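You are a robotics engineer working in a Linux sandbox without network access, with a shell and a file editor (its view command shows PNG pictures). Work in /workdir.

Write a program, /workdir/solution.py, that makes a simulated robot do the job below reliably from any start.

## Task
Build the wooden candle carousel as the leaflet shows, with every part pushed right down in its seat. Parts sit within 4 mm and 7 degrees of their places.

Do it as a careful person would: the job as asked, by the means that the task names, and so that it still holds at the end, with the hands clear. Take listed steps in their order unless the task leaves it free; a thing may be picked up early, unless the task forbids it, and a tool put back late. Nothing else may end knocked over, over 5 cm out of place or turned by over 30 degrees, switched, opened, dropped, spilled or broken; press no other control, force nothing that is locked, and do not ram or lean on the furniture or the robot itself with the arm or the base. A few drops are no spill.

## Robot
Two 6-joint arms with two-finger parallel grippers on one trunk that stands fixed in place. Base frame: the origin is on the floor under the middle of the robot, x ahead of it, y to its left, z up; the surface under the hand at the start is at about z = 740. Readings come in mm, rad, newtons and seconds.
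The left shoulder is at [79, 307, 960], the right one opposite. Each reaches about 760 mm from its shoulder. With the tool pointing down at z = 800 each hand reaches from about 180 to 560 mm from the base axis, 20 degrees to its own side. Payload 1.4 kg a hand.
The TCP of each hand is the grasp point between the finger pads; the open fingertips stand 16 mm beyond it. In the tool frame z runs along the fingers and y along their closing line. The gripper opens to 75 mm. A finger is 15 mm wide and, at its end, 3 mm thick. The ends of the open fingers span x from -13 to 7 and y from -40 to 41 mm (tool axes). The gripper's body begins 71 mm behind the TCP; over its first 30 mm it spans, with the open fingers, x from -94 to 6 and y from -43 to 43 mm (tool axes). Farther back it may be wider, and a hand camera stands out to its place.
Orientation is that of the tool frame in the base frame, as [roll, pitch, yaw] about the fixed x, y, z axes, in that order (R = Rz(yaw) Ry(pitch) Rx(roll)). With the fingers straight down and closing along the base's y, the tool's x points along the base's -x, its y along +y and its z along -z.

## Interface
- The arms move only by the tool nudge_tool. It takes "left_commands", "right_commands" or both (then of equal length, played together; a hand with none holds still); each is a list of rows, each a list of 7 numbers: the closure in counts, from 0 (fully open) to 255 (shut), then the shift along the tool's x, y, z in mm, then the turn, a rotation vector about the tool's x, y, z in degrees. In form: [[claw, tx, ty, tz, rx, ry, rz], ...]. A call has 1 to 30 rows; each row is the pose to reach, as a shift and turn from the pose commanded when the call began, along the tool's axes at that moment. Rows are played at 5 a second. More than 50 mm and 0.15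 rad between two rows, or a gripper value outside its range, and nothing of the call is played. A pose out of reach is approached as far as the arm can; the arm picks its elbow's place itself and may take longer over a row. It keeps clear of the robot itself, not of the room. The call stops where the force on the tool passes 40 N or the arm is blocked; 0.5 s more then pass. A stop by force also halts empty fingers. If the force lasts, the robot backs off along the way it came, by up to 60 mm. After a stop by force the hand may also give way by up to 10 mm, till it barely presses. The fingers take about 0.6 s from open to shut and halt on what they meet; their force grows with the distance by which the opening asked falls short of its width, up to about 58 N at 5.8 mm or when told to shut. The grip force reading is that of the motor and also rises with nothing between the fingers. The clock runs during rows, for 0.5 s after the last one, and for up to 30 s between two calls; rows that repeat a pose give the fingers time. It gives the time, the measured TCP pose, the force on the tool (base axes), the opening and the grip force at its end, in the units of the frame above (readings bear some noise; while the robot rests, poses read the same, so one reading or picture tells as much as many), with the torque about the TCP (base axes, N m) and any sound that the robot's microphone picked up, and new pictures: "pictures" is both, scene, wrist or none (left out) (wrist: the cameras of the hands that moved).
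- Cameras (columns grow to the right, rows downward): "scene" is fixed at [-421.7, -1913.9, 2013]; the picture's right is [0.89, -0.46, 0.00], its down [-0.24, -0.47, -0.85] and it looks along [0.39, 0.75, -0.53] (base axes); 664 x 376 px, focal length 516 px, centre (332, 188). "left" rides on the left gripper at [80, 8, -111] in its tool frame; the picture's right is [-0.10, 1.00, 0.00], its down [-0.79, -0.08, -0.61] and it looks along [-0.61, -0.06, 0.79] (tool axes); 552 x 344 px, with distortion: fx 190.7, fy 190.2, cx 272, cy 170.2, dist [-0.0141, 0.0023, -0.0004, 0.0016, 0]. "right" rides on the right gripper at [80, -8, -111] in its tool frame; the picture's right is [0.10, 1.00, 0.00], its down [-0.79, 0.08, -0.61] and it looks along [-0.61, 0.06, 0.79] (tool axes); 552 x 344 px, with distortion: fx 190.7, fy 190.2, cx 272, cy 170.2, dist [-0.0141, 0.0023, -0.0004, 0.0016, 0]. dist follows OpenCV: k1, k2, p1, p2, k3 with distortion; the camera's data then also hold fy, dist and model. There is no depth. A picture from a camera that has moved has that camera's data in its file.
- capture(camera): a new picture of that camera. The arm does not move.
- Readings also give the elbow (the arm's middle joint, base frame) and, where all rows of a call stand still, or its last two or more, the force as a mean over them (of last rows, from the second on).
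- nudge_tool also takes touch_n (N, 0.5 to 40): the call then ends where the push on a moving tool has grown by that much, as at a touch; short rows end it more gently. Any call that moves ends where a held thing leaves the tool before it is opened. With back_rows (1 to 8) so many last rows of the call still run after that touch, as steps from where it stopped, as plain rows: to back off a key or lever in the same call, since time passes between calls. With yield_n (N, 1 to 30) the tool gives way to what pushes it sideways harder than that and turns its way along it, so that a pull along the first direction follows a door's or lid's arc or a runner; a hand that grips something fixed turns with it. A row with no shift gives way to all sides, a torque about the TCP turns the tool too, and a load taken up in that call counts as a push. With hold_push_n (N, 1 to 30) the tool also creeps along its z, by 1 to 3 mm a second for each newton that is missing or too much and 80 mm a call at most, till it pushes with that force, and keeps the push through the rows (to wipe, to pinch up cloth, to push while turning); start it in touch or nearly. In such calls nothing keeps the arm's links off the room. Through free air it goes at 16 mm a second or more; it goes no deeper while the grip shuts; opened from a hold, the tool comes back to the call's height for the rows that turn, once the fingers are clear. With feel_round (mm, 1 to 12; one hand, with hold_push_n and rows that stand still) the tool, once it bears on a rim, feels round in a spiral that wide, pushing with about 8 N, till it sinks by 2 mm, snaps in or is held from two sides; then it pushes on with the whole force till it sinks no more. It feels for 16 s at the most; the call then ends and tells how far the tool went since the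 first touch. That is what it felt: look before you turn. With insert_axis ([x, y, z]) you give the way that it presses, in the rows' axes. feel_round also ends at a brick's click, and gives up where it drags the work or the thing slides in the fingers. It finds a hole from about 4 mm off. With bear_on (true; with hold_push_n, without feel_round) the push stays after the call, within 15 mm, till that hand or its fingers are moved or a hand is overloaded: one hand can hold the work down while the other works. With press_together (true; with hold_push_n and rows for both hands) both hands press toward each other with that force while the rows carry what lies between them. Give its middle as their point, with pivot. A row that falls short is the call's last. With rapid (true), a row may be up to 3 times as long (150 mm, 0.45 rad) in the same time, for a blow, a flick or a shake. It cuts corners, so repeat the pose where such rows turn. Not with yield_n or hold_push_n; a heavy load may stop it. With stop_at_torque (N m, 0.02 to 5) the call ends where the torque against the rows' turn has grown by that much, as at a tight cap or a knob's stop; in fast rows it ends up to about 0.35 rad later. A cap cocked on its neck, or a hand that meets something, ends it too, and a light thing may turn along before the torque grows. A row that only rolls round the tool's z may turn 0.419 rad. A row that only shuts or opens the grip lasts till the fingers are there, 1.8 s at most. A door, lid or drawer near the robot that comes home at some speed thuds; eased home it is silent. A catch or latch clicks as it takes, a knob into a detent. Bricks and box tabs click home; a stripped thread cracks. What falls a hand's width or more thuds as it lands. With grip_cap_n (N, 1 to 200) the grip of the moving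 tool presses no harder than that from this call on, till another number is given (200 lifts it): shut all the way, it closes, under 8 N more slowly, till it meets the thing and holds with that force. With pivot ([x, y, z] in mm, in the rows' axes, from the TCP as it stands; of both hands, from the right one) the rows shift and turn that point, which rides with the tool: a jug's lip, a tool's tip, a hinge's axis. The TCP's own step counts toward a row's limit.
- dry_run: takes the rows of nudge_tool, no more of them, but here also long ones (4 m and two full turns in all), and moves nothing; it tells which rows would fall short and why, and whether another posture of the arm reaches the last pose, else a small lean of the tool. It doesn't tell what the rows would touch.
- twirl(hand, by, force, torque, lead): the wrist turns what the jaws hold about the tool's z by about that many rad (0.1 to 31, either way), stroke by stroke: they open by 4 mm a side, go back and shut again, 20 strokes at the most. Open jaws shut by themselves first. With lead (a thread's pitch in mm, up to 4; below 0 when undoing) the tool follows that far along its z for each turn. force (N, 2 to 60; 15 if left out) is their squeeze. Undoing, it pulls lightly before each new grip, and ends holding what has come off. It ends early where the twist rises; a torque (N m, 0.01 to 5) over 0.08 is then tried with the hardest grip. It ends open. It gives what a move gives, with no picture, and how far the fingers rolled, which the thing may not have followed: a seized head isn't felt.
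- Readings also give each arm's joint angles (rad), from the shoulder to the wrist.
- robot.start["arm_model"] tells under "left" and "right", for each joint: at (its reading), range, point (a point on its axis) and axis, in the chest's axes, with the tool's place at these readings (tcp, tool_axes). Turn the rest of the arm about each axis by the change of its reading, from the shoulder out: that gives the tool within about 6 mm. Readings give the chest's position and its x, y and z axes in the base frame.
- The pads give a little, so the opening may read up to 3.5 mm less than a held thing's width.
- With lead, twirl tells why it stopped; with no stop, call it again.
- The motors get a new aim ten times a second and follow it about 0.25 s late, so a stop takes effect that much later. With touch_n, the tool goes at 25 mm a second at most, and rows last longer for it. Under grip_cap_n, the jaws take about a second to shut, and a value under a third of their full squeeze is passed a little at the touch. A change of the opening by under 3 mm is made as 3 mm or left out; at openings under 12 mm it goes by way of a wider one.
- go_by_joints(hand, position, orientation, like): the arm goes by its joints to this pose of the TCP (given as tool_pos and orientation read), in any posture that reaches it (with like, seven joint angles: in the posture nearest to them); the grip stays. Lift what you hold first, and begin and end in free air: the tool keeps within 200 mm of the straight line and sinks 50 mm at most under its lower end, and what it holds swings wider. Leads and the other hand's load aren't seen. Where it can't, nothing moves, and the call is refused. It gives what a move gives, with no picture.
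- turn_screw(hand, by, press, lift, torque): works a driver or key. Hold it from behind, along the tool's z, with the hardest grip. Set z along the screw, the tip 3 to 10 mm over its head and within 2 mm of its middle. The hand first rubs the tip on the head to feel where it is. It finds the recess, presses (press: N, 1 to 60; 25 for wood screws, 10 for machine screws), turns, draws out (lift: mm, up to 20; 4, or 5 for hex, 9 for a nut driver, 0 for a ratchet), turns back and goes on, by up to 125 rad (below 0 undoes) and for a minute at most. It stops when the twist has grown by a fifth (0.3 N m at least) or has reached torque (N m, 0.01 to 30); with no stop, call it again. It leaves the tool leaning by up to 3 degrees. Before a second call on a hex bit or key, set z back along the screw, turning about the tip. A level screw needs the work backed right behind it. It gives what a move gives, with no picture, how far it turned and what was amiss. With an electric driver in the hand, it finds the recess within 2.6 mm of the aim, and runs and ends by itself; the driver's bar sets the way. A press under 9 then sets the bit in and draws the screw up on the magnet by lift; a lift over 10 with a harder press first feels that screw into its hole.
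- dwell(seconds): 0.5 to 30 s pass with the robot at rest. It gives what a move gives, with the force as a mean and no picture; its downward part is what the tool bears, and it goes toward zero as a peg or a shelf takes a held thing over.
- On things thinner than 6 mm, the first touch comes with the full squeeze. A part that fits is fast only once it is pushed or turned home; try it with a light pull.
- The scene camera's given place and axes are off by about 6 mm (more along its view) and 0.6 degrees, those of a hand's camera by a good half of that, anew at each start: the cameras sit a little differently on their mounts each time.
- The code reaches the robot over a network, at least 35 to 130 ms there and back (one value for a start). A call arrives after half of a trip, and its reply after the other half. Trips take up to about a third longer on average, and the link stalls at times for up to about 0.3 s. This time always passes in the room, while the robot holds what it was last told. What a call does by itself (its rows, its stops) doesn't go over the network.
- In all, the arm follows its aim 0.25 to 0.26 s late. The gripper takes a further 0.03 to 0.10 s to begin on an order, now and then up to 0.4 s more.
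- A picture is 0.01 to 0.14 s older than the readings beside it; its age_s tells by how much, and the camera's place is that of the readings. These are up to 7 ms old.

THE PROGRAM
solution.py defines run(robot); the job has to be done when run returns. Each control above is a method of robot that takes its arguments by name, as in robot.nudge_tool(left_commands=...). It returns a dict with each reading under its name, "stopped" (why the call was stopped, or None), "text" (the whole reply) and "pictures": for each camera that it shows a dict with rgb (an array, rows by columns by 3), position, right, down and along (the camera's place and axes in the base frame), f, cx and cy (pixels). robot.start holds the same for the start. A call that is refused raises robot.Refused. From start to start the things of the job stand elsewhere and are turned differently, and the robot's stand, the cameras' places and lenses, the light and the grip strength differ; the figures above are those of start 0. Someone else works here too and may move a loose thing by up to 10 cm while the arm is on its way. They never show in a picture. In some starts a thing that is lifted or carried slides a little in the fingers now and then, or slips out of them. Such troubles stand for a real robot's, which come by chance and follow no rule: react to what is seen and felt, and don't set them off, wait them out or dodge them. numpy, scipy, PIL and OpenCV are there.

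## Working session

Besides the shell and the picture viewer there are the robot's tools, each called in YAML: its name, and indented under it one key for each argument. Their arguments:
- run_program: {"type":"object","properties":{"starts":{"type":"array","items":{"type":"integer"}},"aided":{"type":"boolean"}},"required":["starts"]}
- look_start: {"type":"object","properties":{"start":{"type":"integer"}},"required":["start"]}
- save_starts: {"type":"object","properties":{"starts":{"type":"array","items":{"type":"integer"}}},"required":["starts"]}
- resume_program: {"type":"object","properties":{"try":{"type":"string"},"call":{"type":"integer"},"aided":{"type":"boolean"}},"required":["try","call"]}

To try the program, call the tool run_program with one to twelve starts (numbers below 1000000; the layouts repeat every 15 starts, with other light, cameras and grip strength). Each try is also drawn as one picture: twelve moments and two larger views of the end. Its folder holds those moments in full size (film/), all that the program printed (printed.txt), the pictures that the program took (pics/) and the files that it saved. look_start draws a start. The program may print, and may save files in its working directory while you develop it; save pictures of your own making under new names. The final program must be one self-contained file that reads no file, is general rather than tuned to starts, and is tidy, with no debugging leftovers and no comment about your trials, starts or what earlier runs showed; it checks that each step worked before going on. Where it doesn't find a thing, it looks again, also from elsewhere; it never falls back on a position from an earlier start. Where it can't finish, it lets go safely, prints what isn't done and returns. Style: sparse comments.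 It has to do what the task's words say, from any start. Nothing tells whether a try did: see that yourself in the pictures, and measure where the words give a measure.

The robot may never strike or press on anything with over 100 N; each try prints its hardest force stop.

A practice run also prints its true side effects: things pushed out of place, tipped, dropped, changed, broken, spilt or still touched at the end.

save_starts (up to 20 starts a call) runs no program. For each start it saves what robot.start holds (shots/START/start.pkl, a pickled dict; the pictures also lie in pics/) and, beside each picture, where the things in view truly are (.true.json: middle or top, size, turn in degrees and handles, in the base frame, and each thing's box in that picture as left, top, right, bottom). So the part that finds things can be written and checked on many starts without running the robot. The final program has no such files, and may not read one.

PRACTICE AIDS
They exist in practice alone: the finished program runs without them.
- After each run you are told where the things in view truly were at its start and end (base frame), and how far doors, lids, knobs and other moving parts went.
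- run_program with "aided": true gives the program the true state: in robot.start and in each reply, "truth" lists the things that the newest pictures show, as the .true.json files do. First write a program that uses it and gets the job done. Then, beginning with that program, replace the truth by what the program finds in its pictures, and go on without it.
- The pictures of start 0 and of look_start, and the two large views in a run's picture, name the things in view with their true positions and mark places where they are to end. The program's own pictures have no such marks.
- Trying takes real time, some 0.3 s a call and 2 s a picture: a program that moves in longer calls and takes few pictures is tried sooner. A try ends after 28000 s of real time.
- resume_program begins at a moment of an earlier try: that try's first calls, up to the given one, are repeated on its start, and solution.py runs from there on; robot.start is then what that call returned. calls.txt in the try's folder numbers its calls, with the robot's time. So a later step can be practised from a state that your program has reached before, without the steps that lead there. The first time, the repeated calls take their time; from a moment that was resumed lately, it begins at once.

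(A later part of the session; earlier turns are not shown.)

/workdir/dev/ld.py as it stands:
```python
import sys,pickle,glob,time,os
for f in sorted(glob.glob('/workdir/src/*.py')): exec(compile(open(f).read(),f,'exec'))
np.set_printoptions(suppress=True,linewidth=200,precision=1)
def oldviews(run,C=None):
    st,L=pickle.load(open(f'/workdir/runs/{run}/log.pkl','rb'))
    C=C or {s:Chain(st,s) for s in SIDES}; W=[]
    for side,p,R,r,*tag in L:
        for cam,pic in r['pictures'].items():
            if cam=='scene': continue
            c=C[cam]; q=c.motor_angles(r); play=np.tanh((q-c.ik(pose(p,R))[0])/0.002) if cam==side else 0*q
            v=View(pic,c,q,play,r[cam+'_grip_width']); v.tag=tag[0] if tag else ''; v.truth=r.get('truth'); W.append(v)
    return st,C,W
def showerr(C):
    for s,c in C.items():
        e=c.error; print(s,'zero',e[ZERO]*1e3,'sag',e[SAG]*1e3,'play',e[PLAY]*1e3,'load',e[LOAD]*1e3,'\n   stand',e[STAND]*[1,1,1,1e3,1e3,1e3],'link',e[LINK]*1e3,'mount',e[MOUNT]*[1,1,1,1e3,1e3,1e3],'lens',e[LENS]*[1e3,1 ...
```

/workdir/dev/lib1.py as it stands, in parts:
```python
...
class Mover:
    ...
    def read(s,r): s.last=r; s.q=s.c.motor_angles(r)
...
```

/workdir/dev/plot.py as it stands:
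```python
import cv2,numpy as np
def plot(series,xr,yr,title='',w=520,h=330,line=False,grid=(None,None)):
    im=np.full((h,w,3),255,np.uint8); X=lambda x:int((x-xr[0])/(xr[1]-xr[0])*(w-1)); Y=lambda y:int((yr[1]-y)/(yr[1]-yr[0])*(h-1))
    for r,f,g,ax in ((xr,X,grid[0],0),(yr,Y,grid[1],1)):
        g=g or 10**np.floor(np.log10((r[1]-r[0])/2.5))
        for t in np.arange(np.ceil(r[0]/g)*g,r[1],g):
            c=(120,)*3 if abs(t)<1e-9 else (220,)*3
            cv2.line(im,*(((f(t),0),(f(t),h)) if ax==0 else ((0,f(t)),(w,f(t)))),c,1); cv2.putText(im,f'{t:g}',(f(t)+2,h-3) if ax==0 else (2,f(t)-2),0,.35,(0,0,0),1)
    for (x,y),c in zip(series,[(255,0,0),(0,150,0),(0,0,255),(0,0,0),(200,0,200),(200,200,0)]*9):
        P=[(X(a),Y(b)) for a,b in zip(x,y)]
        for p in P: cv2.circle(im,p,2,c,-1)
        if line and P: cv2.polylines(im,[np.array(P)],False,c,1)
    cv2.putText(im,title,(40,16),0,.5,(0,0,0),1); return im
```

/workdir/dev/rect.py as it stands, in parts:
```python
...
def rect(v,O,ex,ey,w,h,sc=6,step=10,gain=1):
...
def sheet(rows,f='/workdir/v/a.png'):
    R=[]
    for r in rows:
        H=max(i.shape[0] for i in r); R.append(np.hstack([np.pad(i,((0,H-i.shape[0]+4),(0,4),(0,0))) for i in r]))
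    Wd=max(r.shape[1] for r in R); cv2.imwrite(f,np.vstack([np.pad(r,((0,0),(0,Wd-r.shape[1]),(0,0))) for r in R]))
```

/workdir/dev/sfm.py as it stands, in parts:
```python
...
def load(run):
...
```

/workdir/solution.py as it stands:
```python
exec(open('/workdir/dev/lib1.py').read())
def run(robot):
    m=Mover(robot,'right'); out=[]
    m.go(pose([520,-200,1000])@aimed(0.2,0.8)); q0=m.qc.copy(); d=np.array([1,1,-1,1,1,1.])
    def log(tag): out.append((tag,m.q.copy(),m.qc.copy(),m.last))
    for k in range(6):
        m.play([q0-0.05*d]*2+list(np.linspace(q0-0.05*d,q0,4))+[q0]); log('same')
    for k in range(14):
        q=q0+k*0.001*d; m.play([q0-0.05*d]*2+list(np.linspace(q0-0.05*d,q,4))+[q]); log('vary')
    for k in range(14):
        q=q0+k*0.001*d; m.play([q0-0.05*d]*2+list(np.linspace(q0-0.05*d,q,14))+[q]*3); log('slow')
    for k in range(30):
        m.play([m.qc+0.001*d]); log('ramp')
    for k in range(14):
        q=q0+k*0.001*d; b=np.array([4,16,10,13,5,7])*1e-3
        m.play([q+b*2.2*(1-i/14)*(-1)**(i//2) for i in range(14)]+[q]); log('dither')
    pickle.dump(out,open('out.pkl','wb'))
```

run_program:
  starts: [7]
  aided: true

```text
start 7: the program crashed; ended at 127 s after 66 calls; force stops 0; side effects: none; picture: runs/010_start7/film.png
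truly, at the start (base frame, mm): carousel base middle [430.0, -208.0, 758.0], turned -89.0 degrees; spindle middle [458.0, 68.0, 839.0], turned -90.0 degrees; white turntable middle [654.0, 151.0, 753.0], turned 98.0 degrees; green tree middle [354.0, 194.0, 771.0], turned 179.0 degrees; green tree middle [578.0, -67.0, 771.0], turned -8.0 degrees; green tree middle [327.0, 109.0, 771.0], turned -100.0 degrees; turned pillar middle [460.0, 120.0, 825.0], turned -90.0 degrees; turned pillar middle [460.0, 16.0, 825.0], turned -90.0 degrees; crossbar middle [635.0, -221.0, 747.0], turned -100.0 degrees; red hub middle [539.0, 188.0, 759.0], turned 141.0 degrees; vane middle [335.0, -369.0, 747.0], turned 8.0 degrees; vane middle [504.0, -386.0, 747.0], turned -141.0 degrees; vane middle [321.0, -527.0, 747.0], turned 138.0 degrees; vane middle [599.0, -469.0, 747.0], turned 59.0 degrees; vane middle [507.0, -656.0, 751.0], turned -16.0 degrees; vane middle [497.0, -554.0, 751.0], turned -81.0 degrees
truly, at the end (base frame, mm): carousel base middle [430.0, -208.0, 758.0], turned -89.0 degrees; spindle middle [458.0, 68.0, 839.0], turned -90.0 degrees; white turntable middle [654.0, 151.0, 753.0], turned 98.0 degrees; green tree middle [354.0, 194.0, 771.0], turned 179.0 degrees; green tree middle [578.0, -67.0, 771.0], turned -8.0 degrees; green tree middle [327.0, 109.0, 771.0], turned -100.0 degrees; turned pillar middle [460.0, 120.0, 825.0], turned -90.0 degrees; turned pillar middle [460.0, 16.0, 825.0], turned -90.0 degrees; crossbar middle [635.0, -221.0, 747.0], turned -100.0 degrees; red hub middle [539.0, 188.0, 759.0], turned 141.0 degrees; vane middle [335.0, -369.0, 747.0], turned 8.0 degrees; vane middle [504.0, -386.0, 747.0], turned -141.0 degrees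; vane middle [321.0, -527.0, 747.0], turned 138.0 degrees; vane middle [599.0, -469.0, 747.0], turned 59.0 degrees; vane middle [497.0, -554.0, 751.0], turned -81.0 degrees; red candle middle [460.0, 172.0, 778.0], turned -90.0 degrees
Traceback (most recent call last):
  File "solution.py", line 16, in run
    m.play([q+b*2.2*(1-i/14)*(-1)**(i//2) for i in range(14)]+[q]); log('dither')
    ~~~~~~^^^^^^^^^^^^^^^^^^^^^^^^^^^^^^^^^^^^^^^^^^^^^^^^^^^^^^^^
  File "<string>", line 13, in play
Refused: row 3 steps farther than a row can; nothing moved
```

```bash
cd /workdir; python3 - <<'E'
exec(open('/workdir/dev/rect.py').read()); exec(open('/workdir/dev/plot.py').read())
out=pickle.load(open('runs/010_start7/out.pkl','rb')); tag=np.array([o[0] for o in out]); q,c=(np.array([o[k] for o in out])*1e3 for k in (1,2))
print((q-c)[tag=='same'])
ims=[plot([(np.arange((tag==t).sum()),(q-c)[tag==t,j]) for t in ('vary','slow','ramp','dither')],(-1,31),(-20,20),f'j{j+1} blue vary, green slow, red ramp, black dither',w=520,h=330,grid=(10,5),line=True) for j in range(6)]
sheet([ims[:3],ims[3:]])
E
```

```text
Traceback (most recent call last):
  File "<stdin>", line 2, in <module>
FileNotFoundError: [Errno 2] No such file or directory: 'runs/010_start7/out.pkl'
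```

View /workdir/v/a.png

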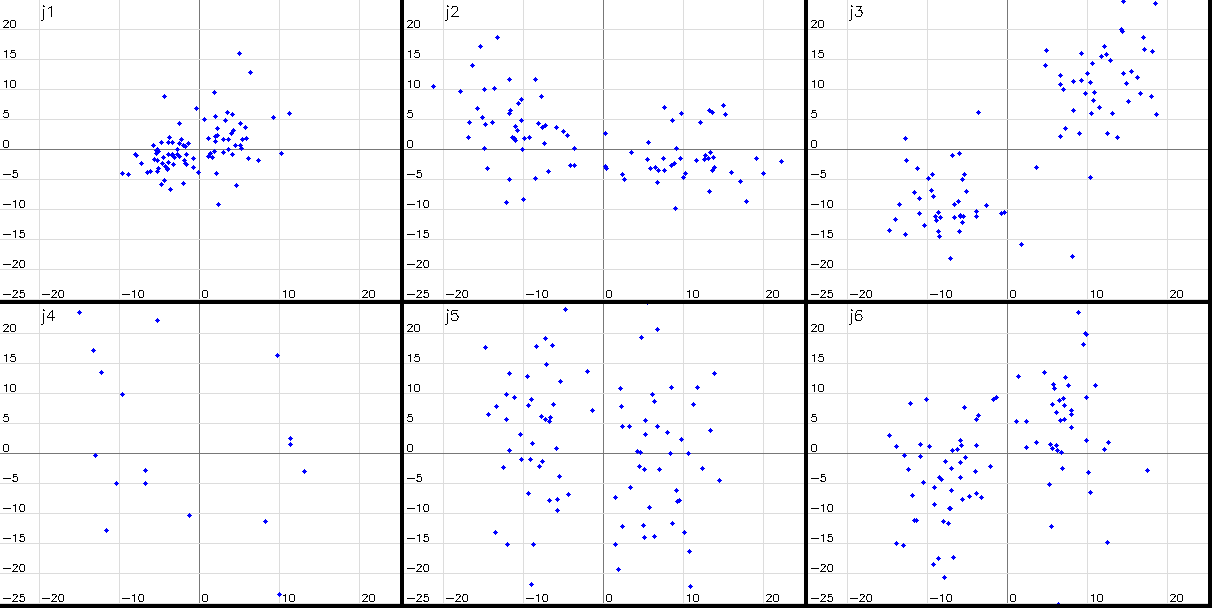

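```bash
cd /workdir; export OMP_NUM_THREADS=1 OPENBLAS_NUM_THREADS=1; sed -i 's/q+b\*2.2\*(1-i\/14)/q+b*1.6*(1-i\/20)/' solution.py; python3 dev/fake.py 7 | tail -3
```

```text
ok, time 178.3999999999999
```

run_program:
  starts: [7]
  aided: true

```text
start 7: the program ran to its end; ended at 177 s after 79 calls; force stops 0; side effects: none; picture: runs/011_start7/film.png
truly, at the start (base frame, mm): carousel base middle [430.0, -208.0, 758.0], turned -89.0 degrees; spindle middle [458.0, 68.0, 839.0], turned -90.0 degrees; white turntable middle [654.0, 151.0, 753.0], turned 98.0 degrees; green tree middle [354.0, 194.0, 771.0], turned 179.0 degrees; green tree middle [578.0, -67.0, 771.0], turned -8.0 degrees; green tree middle [327.0, 109.0, 771.0], turned -100.0 degrees; turned pillar middle [460.0, 120.0, 825.0], turned -90.0 degrees; turned pillar middle [460.0, 16.0, 825.0], turned -90.0 degrees; crossbar middle [635.0, -221.0, 747.0], turned -100.0 degrees; red hub middle [539.0, 188.0, 759.0], turned 141.0 degrees; vane middle [335.0, -369.0, 747.0], turned 8.0 degrees; vane middle [504.0, -386.0, 747.0], turned -141.0 degrees; vane middle [321.0, -527.0, 747.0], turned 138.0 degrees; vane middle [599.0, -469.0, 747.0], turned 59.0 degrees; vane middle [507.0, -656.0, 751.0], turned -16.0 degrees; vane middle [497.0, -554.0, 751.0], turned -81.0 degrees
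truly, at the end (base frame, mm): carousel base middle [430.0, -208.0, 758.0], turned -89.0 degrees; spindle middle [458.0, 68.0, 839.0], turned -90.0 degrees; white turntable middle [654.0, 151.0, 753.0], turned 98.0 degrees; green tree middle [354.0, 194.0, 771.0], turned 179.0 degrees; green tree middle [578.0, -67.0, 771.0], turned -8.0 degrees; green tree middle [327.0, 109.0, 771.0], turned -100.0 degrees; turned pillar middle [460.0, 120.0, 825.0], turned -90.0 degrees; turned pillar middle [460.0, 16.0, 825.0], turned -90.0 degrees; crossbar middle [635.0, -221.0, 747.0], turned -100.0 degrees; red hub middle [539.0, 188.0, 759.0], turned 141.0 degrees; vane middle [335.0, -369.0, 747.0], turned 8.0 degrees; vane middle [504.0, -386.0, 747.0], turned -141.0 degrees; vane middle [321.0, -527.0, 747.0], turned 138.0 degrees; vane middle [599.0, -469.0, 747.0], turned 59.0 degrees; vane middle [497.0, -554.0, 751.0], turned -81.0 degrees; red candle middle [460.0, 172.0, 778.0], turned -90.0 degrees
```

```bash
cd /workdir; python3 - <<'E'
exec(open('/workdir/dev/rect.py').read()); exec(open('/workdir/dev/plot.py').read())
out=pickle.load(open('runs/011_start7/out.pkl','rb')); tag=np.array([o[0] for o in out]); q,c=(np.array([o[k] for o in out])*1e3 for k in (1,2))
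print((q-c)[tag=='same'])
ims=[plot([(np.arange((tag==t).sum()),(q-c)[tag==t,j]) for t in ('vary','slow','ramp','dither')],(-1,31),(-20,20),f'j{j+1} blue vary, green slow, red ramp, black dither',w=520,h=330,grid=(10,5),line=True) for j in range(6)]
sheet([ims[:3],ims[3:]])
E
```

```text
[[ -4.4 -12.3  13.1 -15.4  -5.7  -7.2]
 [ -3.6  -9.    9.7 -10.2  -5.2  -6.9]
 [ -1.2 -12.    9.7 -12.1  -2.3  -9.1]
 [ -2.9 -14.4  16.9 -20.5  -5.7  -7.4]
 [ -4.6 -14.3  14.8 -16.9 -10.2 -10.2]
 [ -3.1 -11.7  13.3 -11.8  -5.5  -9.1]]
```

View /workdir/v/a.png

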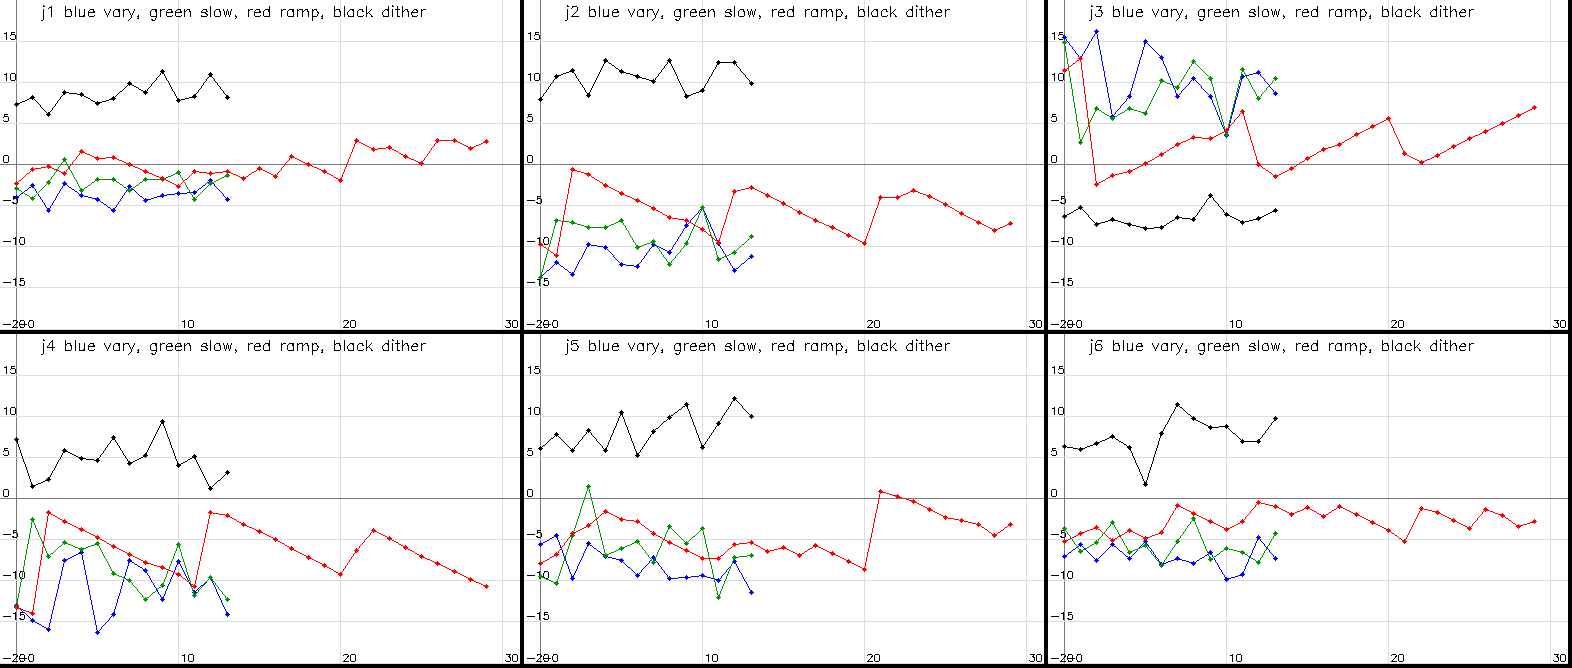

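```bash
cd /workdir; ls; ls src dev runs v; wc -l src/*.py dev/*.py
```

```text
dev
pics
runs
shots
solution.py
src
start0
v
dev:
__pycache__
an1.py
an2.py
an3.py
an4.py
an5.py
an6.py
cam.py
closeups.py
dims.py
fake.py
hand1.py
kin.py
ld.py
lib0.py
lib1.py
mont.py
plot.py
r0.py
r1.py
rect.py
sfm.py
t_cal.py
top.py
truths.py

runs:
002_start1
003_start7
004_start12
004_start7
005_start12
006_start12
007_start12
008_start7
009_start7
010_start7
011_start7

src:
00_head.py
05_shape.py
10_arm.py
20_view.py
30_calib.py
35_fit.py

v:
a.png
b.png
fit1.pkl
fit2.pkl
   90 src/00_head.py
  165 src/05_shape.py
  125 src/10_arm.py
  114 src/20_view.py
  101 src/30_calib.py
  100 src/35_fit.py
   13 dev/an1.py
   31 dev/an2.py
   51 dev/an3.py
   63 dev/an4.py
   59 dev/an5.py
   79 dev/an6.py
   21 dev/cam.py
   56 dev/closeups.py
   70 dev/dims.py
   28 dev/fake.py
   15 dev/hand1.py
   41 dev/kin.py
   15 dev/ld.py
   28 dev/lib0.py
   46 dev/lib1.py
   12 dev/mont.py
   13 dev/plot.py
    8 dev/r0.py
   21 dev/r1.py
   21 dev/rect.py
  118 dev/sfm.py
   11 dev/t_cal.py
   15 dev/top.py
   12 dev/truths.py
 1542 total
```

```bash
cd /workdir; cat src/00_head.py src/05_shape.py src/10_arm.py
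```

```text
"""Builds the candle carousel: spindle, turntable, trees, pillars, candles, crossbar, hub, vanes."""
import functools
import itertools

import cv2
import numpy as np
from scipy import ndimage
from scipy.spatial import ConvexHull
from scipy.spatial.transform import Rotation

UP = np.array([0.0, 0.0, 1.0])
EX, EY = np.eye(3)[:2]
DEG = np.pi / 180
TABLE = 740.0
SIDES = ("left", "right")


# ---------------------------------------------------------------- geometry

def unit(v):
    v = np.asarray(v, float)
    return v / np.maximum(np.linalg.norm(v, axis=-1, keepdims=True), 1e-12)


def norm(v):
    return np.sqrt((np.asarray(v, float) ** 2).sum(-1))


def skew(v):
    m = np.zeros(v.shape[:-1] + (3, 3))
    m[..., 2, 1], m[..., 0, 2], m[..., 1, 0] = v[..., 0], v[..., 1], v[..., 2]
    return m - m.swapaxes(-1, -2)


def rotation(v):
    v = np.asarray(v, float)
    a = np.maximum(norm(v), 1e-12)[..., None, None]
    k = skew(v) / a
    return np.eye(3) + np.sin(a) * k + (1 - np.cos(a)) * (k @ k)


def rotvec(R):
    return Rotation.from_matrix(R.reshape(-1, 3, 3)).as_rotvec().reshape(R.shape[:-1])


def pose(p=(0, 0, 0), R=np.eye(3)):
    p = np.asarray(p, float)
    T = np.zeros(np.broadcast_shapes(p.shape[:-1], R.shape[:-2]) + (4, 4))
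    T[..., :3, :3], T[..., :3, 3], T[..., 3, 3] = R, p, 1
    return T


def turn(axis, angle):
    return pose(R=rotation(np.multiply.outer(angle, axis)))


def inv(T):
    Rt = T[..., :3, :3].swapaxes(-1, -2)
    return pose(-(Rt @ T[..., :3, 3:])[..., 0], Rt)


def apply(T, P):
    P = np.asarray(P, float)
    if P.ndim == 1:
        return T[..., :3, :3] @ P + T[..., :3, 3]
    return P @ T[..., :3, :3].swapaxes(-1, -2) + T[..., None, :3, 3]


def moved(T, twist):
    """T shifted and turned about its own origin, along the outer axes."""
    return pose(T[..., :3, 3] + twist[..., :3], rotation(twist[..., 3:]) @ T[..., :3, :3])


def offset(T, origin):
    return np.concatenate([T[..., :3, 3] - origin[..., :3, 3],
                           rotvec(T[..., :3, :3] @ origin[..., :3, :3].swapaxes(-1, -2))], -1)


def shifted(T, d):
    return pose(d) @ T


def wrap(a):
    return (a + np.pi) % (2 * np.pi) - np.pi


def aimed(heading, tilt):
    """Tool orientation with level jaws, the fingers leaning by tilt toward heading."""
    return turn(UP, heading) @ turn(EY, np.pi - np.asarray(tilt))



# ---------------------------------------------------------------- shapes

WOOD, RED, GREEN, WHITE, BLACK = range(5)


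def ring(radius, spacing):
    a = np.linspace(0, 2 * np.pi, max(int(2 * np.pi * radius / spacing), 8), endpoint=False)
    return np.c_[np.cos(a), np.sin(a), 0 * a]


def between(a, b, spacing):
    n = int(norm(np.subtract(b, a)) / spacing) + 1
    return np.add(a, np.outer((np.arange(n) + 0.5) / n, np.subtract(b, a)))


def table_of(*columns):
    n = max(len(c) for c in columns if np.ndim(c) == 2)
    return np.hstack([np.broadcast_to(c, (n, np.shape(c)[-1] if np.ndim(c) else 1)) for c in columns])


class Round:
    """A convex turned solid, given by its (radius, height) pairs from below.

    Rows of edges: place, direction, the two faces' normals, colour, is it a hole's rim.
    Rows of flanks: place on the axis, radius, normal (outward, upward), colour.
    """

    def __init__(self, profile, colour=WOOD, at=(0, 0)):
        outline = np.array([(0, profile[0][1]), *profile, (0, profile[-1][1])], float)
        normals = unit(np.diff(outline, axis=0)[:, ::-1] * [1, -1])
        at, widest = np.array([*at, 0.0]), outline[:, 0].max()
        spacing, around = 1.5 + widest / 30, ring(1, 2 * np.arccos(widest / (widest + 0.2)))
        self.planes, self.edges, self.flanks, self.surface = [], [], [], []
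        for k, (a, b) in enumerate(itertools.pairwise(outline)):
            n, before = normals[k], normals[k - 1]
            sides = (around if abs(n[0]) > 1e-6 else around[:1]) * n[0] + UP * n[1]
            self.planes.append(table_of(sides, -(sides @ at + n @ a)[:, None]))
            self.surface += [at + ring(r, 3) * r + UP * z for r, z in between(a, b, 3)]
            if k:
                out = ring(a[0], spacing)
                self.edges.append(table_of(at + out * a[0] + UP * a[1], np.cross(UP, out),
                                           out * before[0] + UP * before[1], out * n[0] + UP * n[1], colour, 0))
            if abs(n[0]) > 1e-6:
                r, z = between(a, b, spacing).T
                self.flanks.append(table_of(at + np.outer(z, UP), r[:, None], n, colour))
        self.corners = np.concatenate([at + around * r + UP * z for r, z in profile])


class Block:
    """The convex hull of some corners."""

    def __init__(self, corners, colour=WOOD):
        self.corners = np.array(corners, float)
        hull = ConvexHull(self.corners)
        self.planes, self.edges, self.flanks, self.surface = [np.unique(hull.equations.round(4), axis=0)], [], [], []
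        for f, (corner, normal) in enumerate(zip(self.corners[hull.simplices], hull.equations[:, :3])):
            for k, g in enumerate(hull.neighbors[f]):
                a, b, other = corner[k - 1], corner[k - 2], hull.equations[g, :3]
                if g > f and normal @ other < 0.999:
                    self.edges.append(table_of(between(a, b, 1.5 + norm(b - a) / 80), unit(b - a), normal, other, colour, 0))
                    self.surface.append(between(a, b, 3))
            self.surface += [between(corner[0] + t * (corner[1] - corner[0]), corner[0] + t * (corner[2] - corner[0]), 4)
                             for t in between([0], [1], 4 / norm(corner - corner[0]).max())[:, 0]]


def box(x, y, z, colour=WOOD):
    return Block(list(itertools.product(x, y, z)), colour)


def round_hole(centre, radius, colour=WOOD):
    out = ring(radius, 1.2)
    return table_of(centre + out * radius, np.cross(UP, out), UP, -out, colour, 1)


def square_hole(seat, width, colour=WOOD):
    sides = [(seat @ turn(UP, k * np.pi / 2))[:3, :3].T for k in range(4)]
    return np.concatenate([table_of(seat[:3, 3] + between(x - y, x + y, 2.4 / width) * width / 2, y, UP, -x, colour, 1)
                           for x, y, _ in sides])


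def thinned(P, spacing):
    cells = np.floor(P / spacing).astype(np.int64) @ [1, 1 << 20, 1 << 40]
    return P[np.unique(cells, return_index=True)[1]]


class Shape:
    """A union of convex solids, with the rims of its holes."""

    def __init__(self, solids, holes=()):
        self.solids = [np.concatenate(s.planes).astype(np.float32) for s in solids]
        self.corners = np.concatenate([s.corners for s in solids])
        self.middle = (self.corners.min(0) + self.corners.max(0)) / 2
        self.radius = norm(self.corners - self.middle).max()
        self.flanks = np.concatenate([np.zeros((0, 7))] + [f for s in solids for f in s.flanks])
        edges = np.concatenate([e for s in solids for e in s.edges] + list(holes))
        self.edges = edges[self.distance(edges[:, :3]) > -0.4]
        surface = np.concatenate([p for s in solids for p in s.surface] + [self.corners])
        self.surface = thinned(surface[self.distance(surface) > -0.4], 2.5)

    def distance(self, P):
        """How far P lies outside, at the least."""
        flat = np.ascontiguousarray(P.reshape(-1, 3).T, np.float32)
        return np.min([(s[:, :3] @ flat + s[:, 3:]).max(0) for s in self.solids], 0).reshape(P.shape[:-1])

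    def hides(self, eye, P, margin=-0.4):
        """Whether the shape, grown by margin, lies between the eye and P."""
        hidden = np.zeros(len(P), bool)
        d = P - eye
        t = np.clip(d @ (self.middle - eye) / (d * d).sum(1), 0, 1)
        near = np.nonzero(norm(eye + d * t[:, None] - self.middle) < self.radius + margin + 1)[0]
        d = np.ascontiguousarray(d[near].T, np.float32)
        for s in self.solids if len(near) else ():
            slope = s[:, :3] @ d
            cross = (margin - s[:, 3] - s[:, :3] @ eye).astype(np.float32)[:, None] / np.where(slope == 0, 1e-9, slope)
            hidden[near] |= np.where(slope < 0, cross, 0).max(0, initial=0) < np.where(slope >= 0, cross, 1).min(0, initial=1)
        return hidden

    def outline(self, eye):
        """Edges as seen from eye: place, direction, outward, colour, kind (0 outline, 1 hole's rim, 2 crease)."""
        e = self.edges
        first, second = (((eye - e[:, :3]) * e[:, k:k + 3]).sum(1) > 0 for k in (6, 9))
        rim = e[:, 13] > 0
        crease = first & second & ~rim & ((e[:, 6:9] * e[:, 9:12]).sum(1) < 0.6)
        keep = np.where(rim, first, (first != second) | crease)
        rows = [np.c_[e[:, :6], np.where(rim[:, None], e[:, 9:12], e[:, 6:9] + e[:, 9:12]), e[:, 12], rim + 2 * crease][keep]]
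        f = self.flanks
        to_eye = eye - f[:, :3]
        cosine = (f[:, 3] - f[:, 5] / f[:, 4] * to_eye[:, 2]) / np.maximum(norm(to_eye[:, :2]), 1e-6)
        f, to_eye, cosine = (a[abs(cosine) < 0.98] for a in (f, to_eye, cosine))
        for side in (-1, 1):
            a = np.arctan2(to_eye[:, 1], to_eye[:, 0]) + side * np.arccos(cosine)
            out = np.c_[np.cos(a), np.sin(a), 0 * a]
            rows.append(np.c_[f[:, :3] + out * f[:, 3:4], UP * f[:, 4:5] - out * f[:, 5:6],
                              out * f[:, 4:5] + UP * f[:, 5:6], f[:, 6], 0 * a])
        return np.concatenate(rows)


def wedge(*sections):
    """A piece of the finger: sections of (z, least x, thickness), its pad in the plane y = 0."""
    return Block([(x, y, z) for z, back, thick in sections for x in (back, 6.5) for y in (0, thick)], BLACK)


FINGER = Shape([wedge((16, -5, 2.5), (2, -13, 3.5), (-18, -32, 7.5)),
                wedge((-18, -32, 7.5), (-44, -58, 19), (-55, -74, 25), (-71, -74, 25)),
                wedge((-55, -74, 25), (-60, -95, 25), (-71, -95, 25))])
PALM = Shape([box((-95, 6.5), (-43, 43), (-92, -62), BLACK), box((-97, -60), (-25, 25), (-111, -90), BLACK),
              Round([(30, -205), (30, -90)], BLACK, (-45, 0))])
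CAMERA = Shape([Block([(x, y, z) for x, z in ((82, -105), (101, -124), (86, -137), (67, -120)) for y in (-22, 22)], BLACK),
                box((-20, 70), (-12, 12), (-129, -119), BLACK)])


def hand_bodies(T, opening):
    """Shapes and places of the two fingers, the palm and the camera."""
    half = pose([0, opening / 2, 0])
    return [(FINGER, T @ half), (FINGER, T @ np.diag([1, -1, 1, 1]) @ half), (PALM, T), (CAMERA, T)]


def hides(bodies, eye, P, margin):
    hidden = np.zeros(len(P), bool)
    for shape, T in bodies:
        back = inv(T)
        hidden |= shape.hides(apply(back, eye), apply(back, P), margin)
    return hidden

# ---------------------------------------------------------------- arm

JOINTS = [0, 1, 3, 4, 5, 6]
# Errors of an arm: joint zeros, sag per N m, play by last motion, play by load, the arm's mounting,
# link lengths, the camera's mounting, its lens, and what is left over in the present posture.
ZERO, SAG, PLAY, LOAD, STAND, LINK, MOUNT, LENS, REST = (
    slice(a, b) for a, b in itertools.pairwise((0, 6, 12, 18, 24, 30, 33, 39, 42, 48)))
ERRORS = 48
ERROR_MEAN = np.zeros(ERRORS)
ERROR_MEAN[SAG] = 0, 7e-4, 4e-4, 5e-3, 6e-3, 5e-3
ERROR_MEAN[PLAY] = 2.7e-3, 6e-4, 1e-4, 1e-4, 1.2e-3, 8e-4
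ERROR_MEAN[LOAD] = 0, 5e-4, 0, 1e-3, 1e-3, 1e-3
ERROR_SPREAD = np.r_[0.015, 0.012, 0.012, 0.04, 0.04, 0.04, 1e-6, 2e-4, 5e-4, 2e-3, 3e-3, 2e-3, [4e-4] * 6,
                     1e-6, 1e-3, 1e-6, [1e-3] * 3, 4, 4, 4, 0.012, 0.012, 1e-6, [2e-3] * 3,
                     [2.5] * 3, [0.004] * 3, 0.006, 0.6, 0.6, [0.3] * 3, [1.2e-3] * 3]


class Chain:
    """Kinematics of one arm, with the errors between its motors and its hand."""

    def __init__(self, start, side):
        model, chest = start["arm_model"][side], np.array(start["chest position"])
        self.side, self.sign = side, 1 if side == "left" else -1
        self.at = np.array(model["at"])[JOINTS]
        self.low, self.high = np.array(model["range"])[JOINTS].T
        self.points = np.array(model["point"])[JOINTS] + chest
        self.axes = unit(np.array(model["axis"])[JOINTS])
        self.tool = pose(np.array(model["tcp"]) + chest,
                         Rotation.from_matrix(np.array(model["tool_axes"]).T).as_matrix())
        roll = self.tool[:3, 2]
        wrist = self.points[5] + roll * ((self.points[4] - self.points[5]) @ roll)
        self.wrist = apply(inv(self.tool), wrist)
        self.reach0 = norm((self.points[1] - self.points[0])[:2])
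        self.links = norm(np.diff([*self.points[1:4], wrist], axis=0))
        self.plain0 = self.plain_angles(self.tool)[0]
        self.sense = np.sign(np.diag(self.plain_angles(self.fk(self.at + 0.01 * np.eye(6)))[0] - self.plain0))
        along = unit([-0.6095, -0.0600 * self.sign, 0.7906])
        right = unit(np.cross([-0.7868, -0.0770 * self.sign, -0.6123], along))
        self.mount0 = pose([80, 8.2 * self.sign, -111], np.array([right, np.cross(along, right), along]).T)
        self.error = ERROR_MEAN.copy()

    def frames(self, q):
        q = np.asarray(q, float)
        R = rotation((q - self.at)[..., None] * self.axes)
        steps = pose(self.points - (R @ self.points[..., None])[..., 0], R)
        for j in range(1, 6):
            steps[..., j, :, :] = steps[..., j - 1, :, :] @ steps[..., j, :, :]
        points = (steps[..., :3, :3] @ self.points[..., None])[..., 0] + steps[..., :3, 3]
        axes = (steps[..., :3, :3] @ self.axes[..., None])[..., 0]
        return points, axes, steps[..., 5, :, :] @ self.tool

    def fk(self, q):
        return self.frames(q)[2]

    def jacobian(self, q, point=None):
        points, axes, T = self.frames(q)
        return np.c_[np.cross(axes, (T[:3, 3] if point is None else point) - points), axes].T

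    def plain_angles(self, T):
        w = apply(T, self.wrist) - [*self.points[0, :2], self.points[1, 2]]
        azimuth = np.arctan2(w[..., 1], w[..., 0])
        R = rotation(np.multiply.outer(-azimuth, UP)) @ T[..., :3, :3]
        pitch = np.arctan2(R[..., 0, 2], -R[..., 2, 2])
        a, b, c = self.links
        r = np.hypot(w[..., 0], w[..., 1]) - self.reach0 - c * np.sin(pitch)
        z = w[..., 2] + c * np.cos(pitch)
        bend = (r * r + z * z - a * a - b * b) / (2 * a * b)
        elbow = np.arccos(np.clip(bend, -1, 1))
        upper = np.arctan2(z, r) + np.arctan2(b * np.sin(elbow), a + b * np.cos(elbow))
        angles = [azimuth, upper, elbow, pitch - upper + elbow, np.arcsin(np.clip(R[..., 1, 2], -1, 1)),
                  np.arctan2(R[..., 1, 0], R[..., 1, 1])]
        return np.stack(angles, -1), bend

    def ik(self, T):
        """Joint angles, and the least room (rad) that they leave to a limit; below 0 is out of reach."""
        angles, bend = self.plain_angles(T)
        q = self.at + self.sense * (angles - self.plain0)
        room = np.minimum(q - self.low, self.high - q).min(-1)
        return q, np.minimum(room, np.where(bend < 1, 0.5 * (angles[..., 2] - 0.2), 0.9 - bend))

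    def weight_torque(self, q):
        P, axes, T = self.frames(q)
        masses = [(P[..., 1, :] + P[..., 2, :]) / 2, (P[..., 2, :] + P[..., 3, :]) / 2,
                  (P[..., 3, :] + P[..., 4, :]) / 2, P[..., 5, :], apply(T, [-35.0, 0, -100])]
        torque = 0
        for k, (centre, kg) in enumerate(zip(masses, (1.3, 1.0, 0.45, 0.4, 0.8))):
            moment = (np.cross(centre[..., None, :] - P, -UP) * axes).sum(-1)
            torque = torque + 9.81e-3 * kg * moment * (np.arange(6) <= k + 1)
        return torque

    def hand(self, q, play=0, error=None):
        """Where the tool truly is at these motor angles."""
        e = self.error if error is None else error
        torque = self.weight_torque(q)
        P, _, T = self.frames(q + e[..., ZERO] + e[..., SAG] * torque + e[..., PLAY] * play
                              + e[..., LOAD] * np.tanh(torque / 0.1))
        T = shifted(T, (np.diff(P[..., 1:5, :], axis=-2) * e[..., LINK, None]).sum(-2))
        stand = pose(self.points[0])
        return moved(moved(stand, e[..., STAND]) @ inv(stand) @ T, e[..., REST])

    def mount(self, error=None):
        return moved(self.mount0, (self.error if error is None else error)[..., MOUNT])

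    def solve(self, T, rounds=1):
        """Motor angles that truly bring the tool to T, and their room."""
        q, room = self.ik(T)
        for _ in range(rounds):
            q, room = self.ik(T @ inv(self.hand(q)) @ self.fk(q))
        return q, room

    def error_jacobian(self, q, play, camera):
        e = self.error + np.r_[np.zeros((1, ERRORS)), 1e-5 * np.eye(ERRORS)]
        T = self.hand(q, play, e) @ (self.mount(e) if camera else np.eye(4))
        return offset(T[1:], T[0]).T / 1e-5

    def motor_angles(self, reading):
        """Joint readings, refined by the finer reading of the tool's place."""
        q = np.array(reading[self.side + "_joint angles"])[JOINTS]
        T = pose(reading[self.side + "_tool_pos"],
                 Rotation.from_euler("xyz", reading[self.side + "_orientation"]).as_matrix())
        w = np.r_[[1 / 0.08] * 3, [1 / 4e-4] * 3]
        J = self.jacobian(q) * w[:, None]
        return q + np.linalg.solve(J.T @ J + np.eye(6) / 4e-4 ** 2, J.T @ (w * offset(T, self.fk(q))))
```

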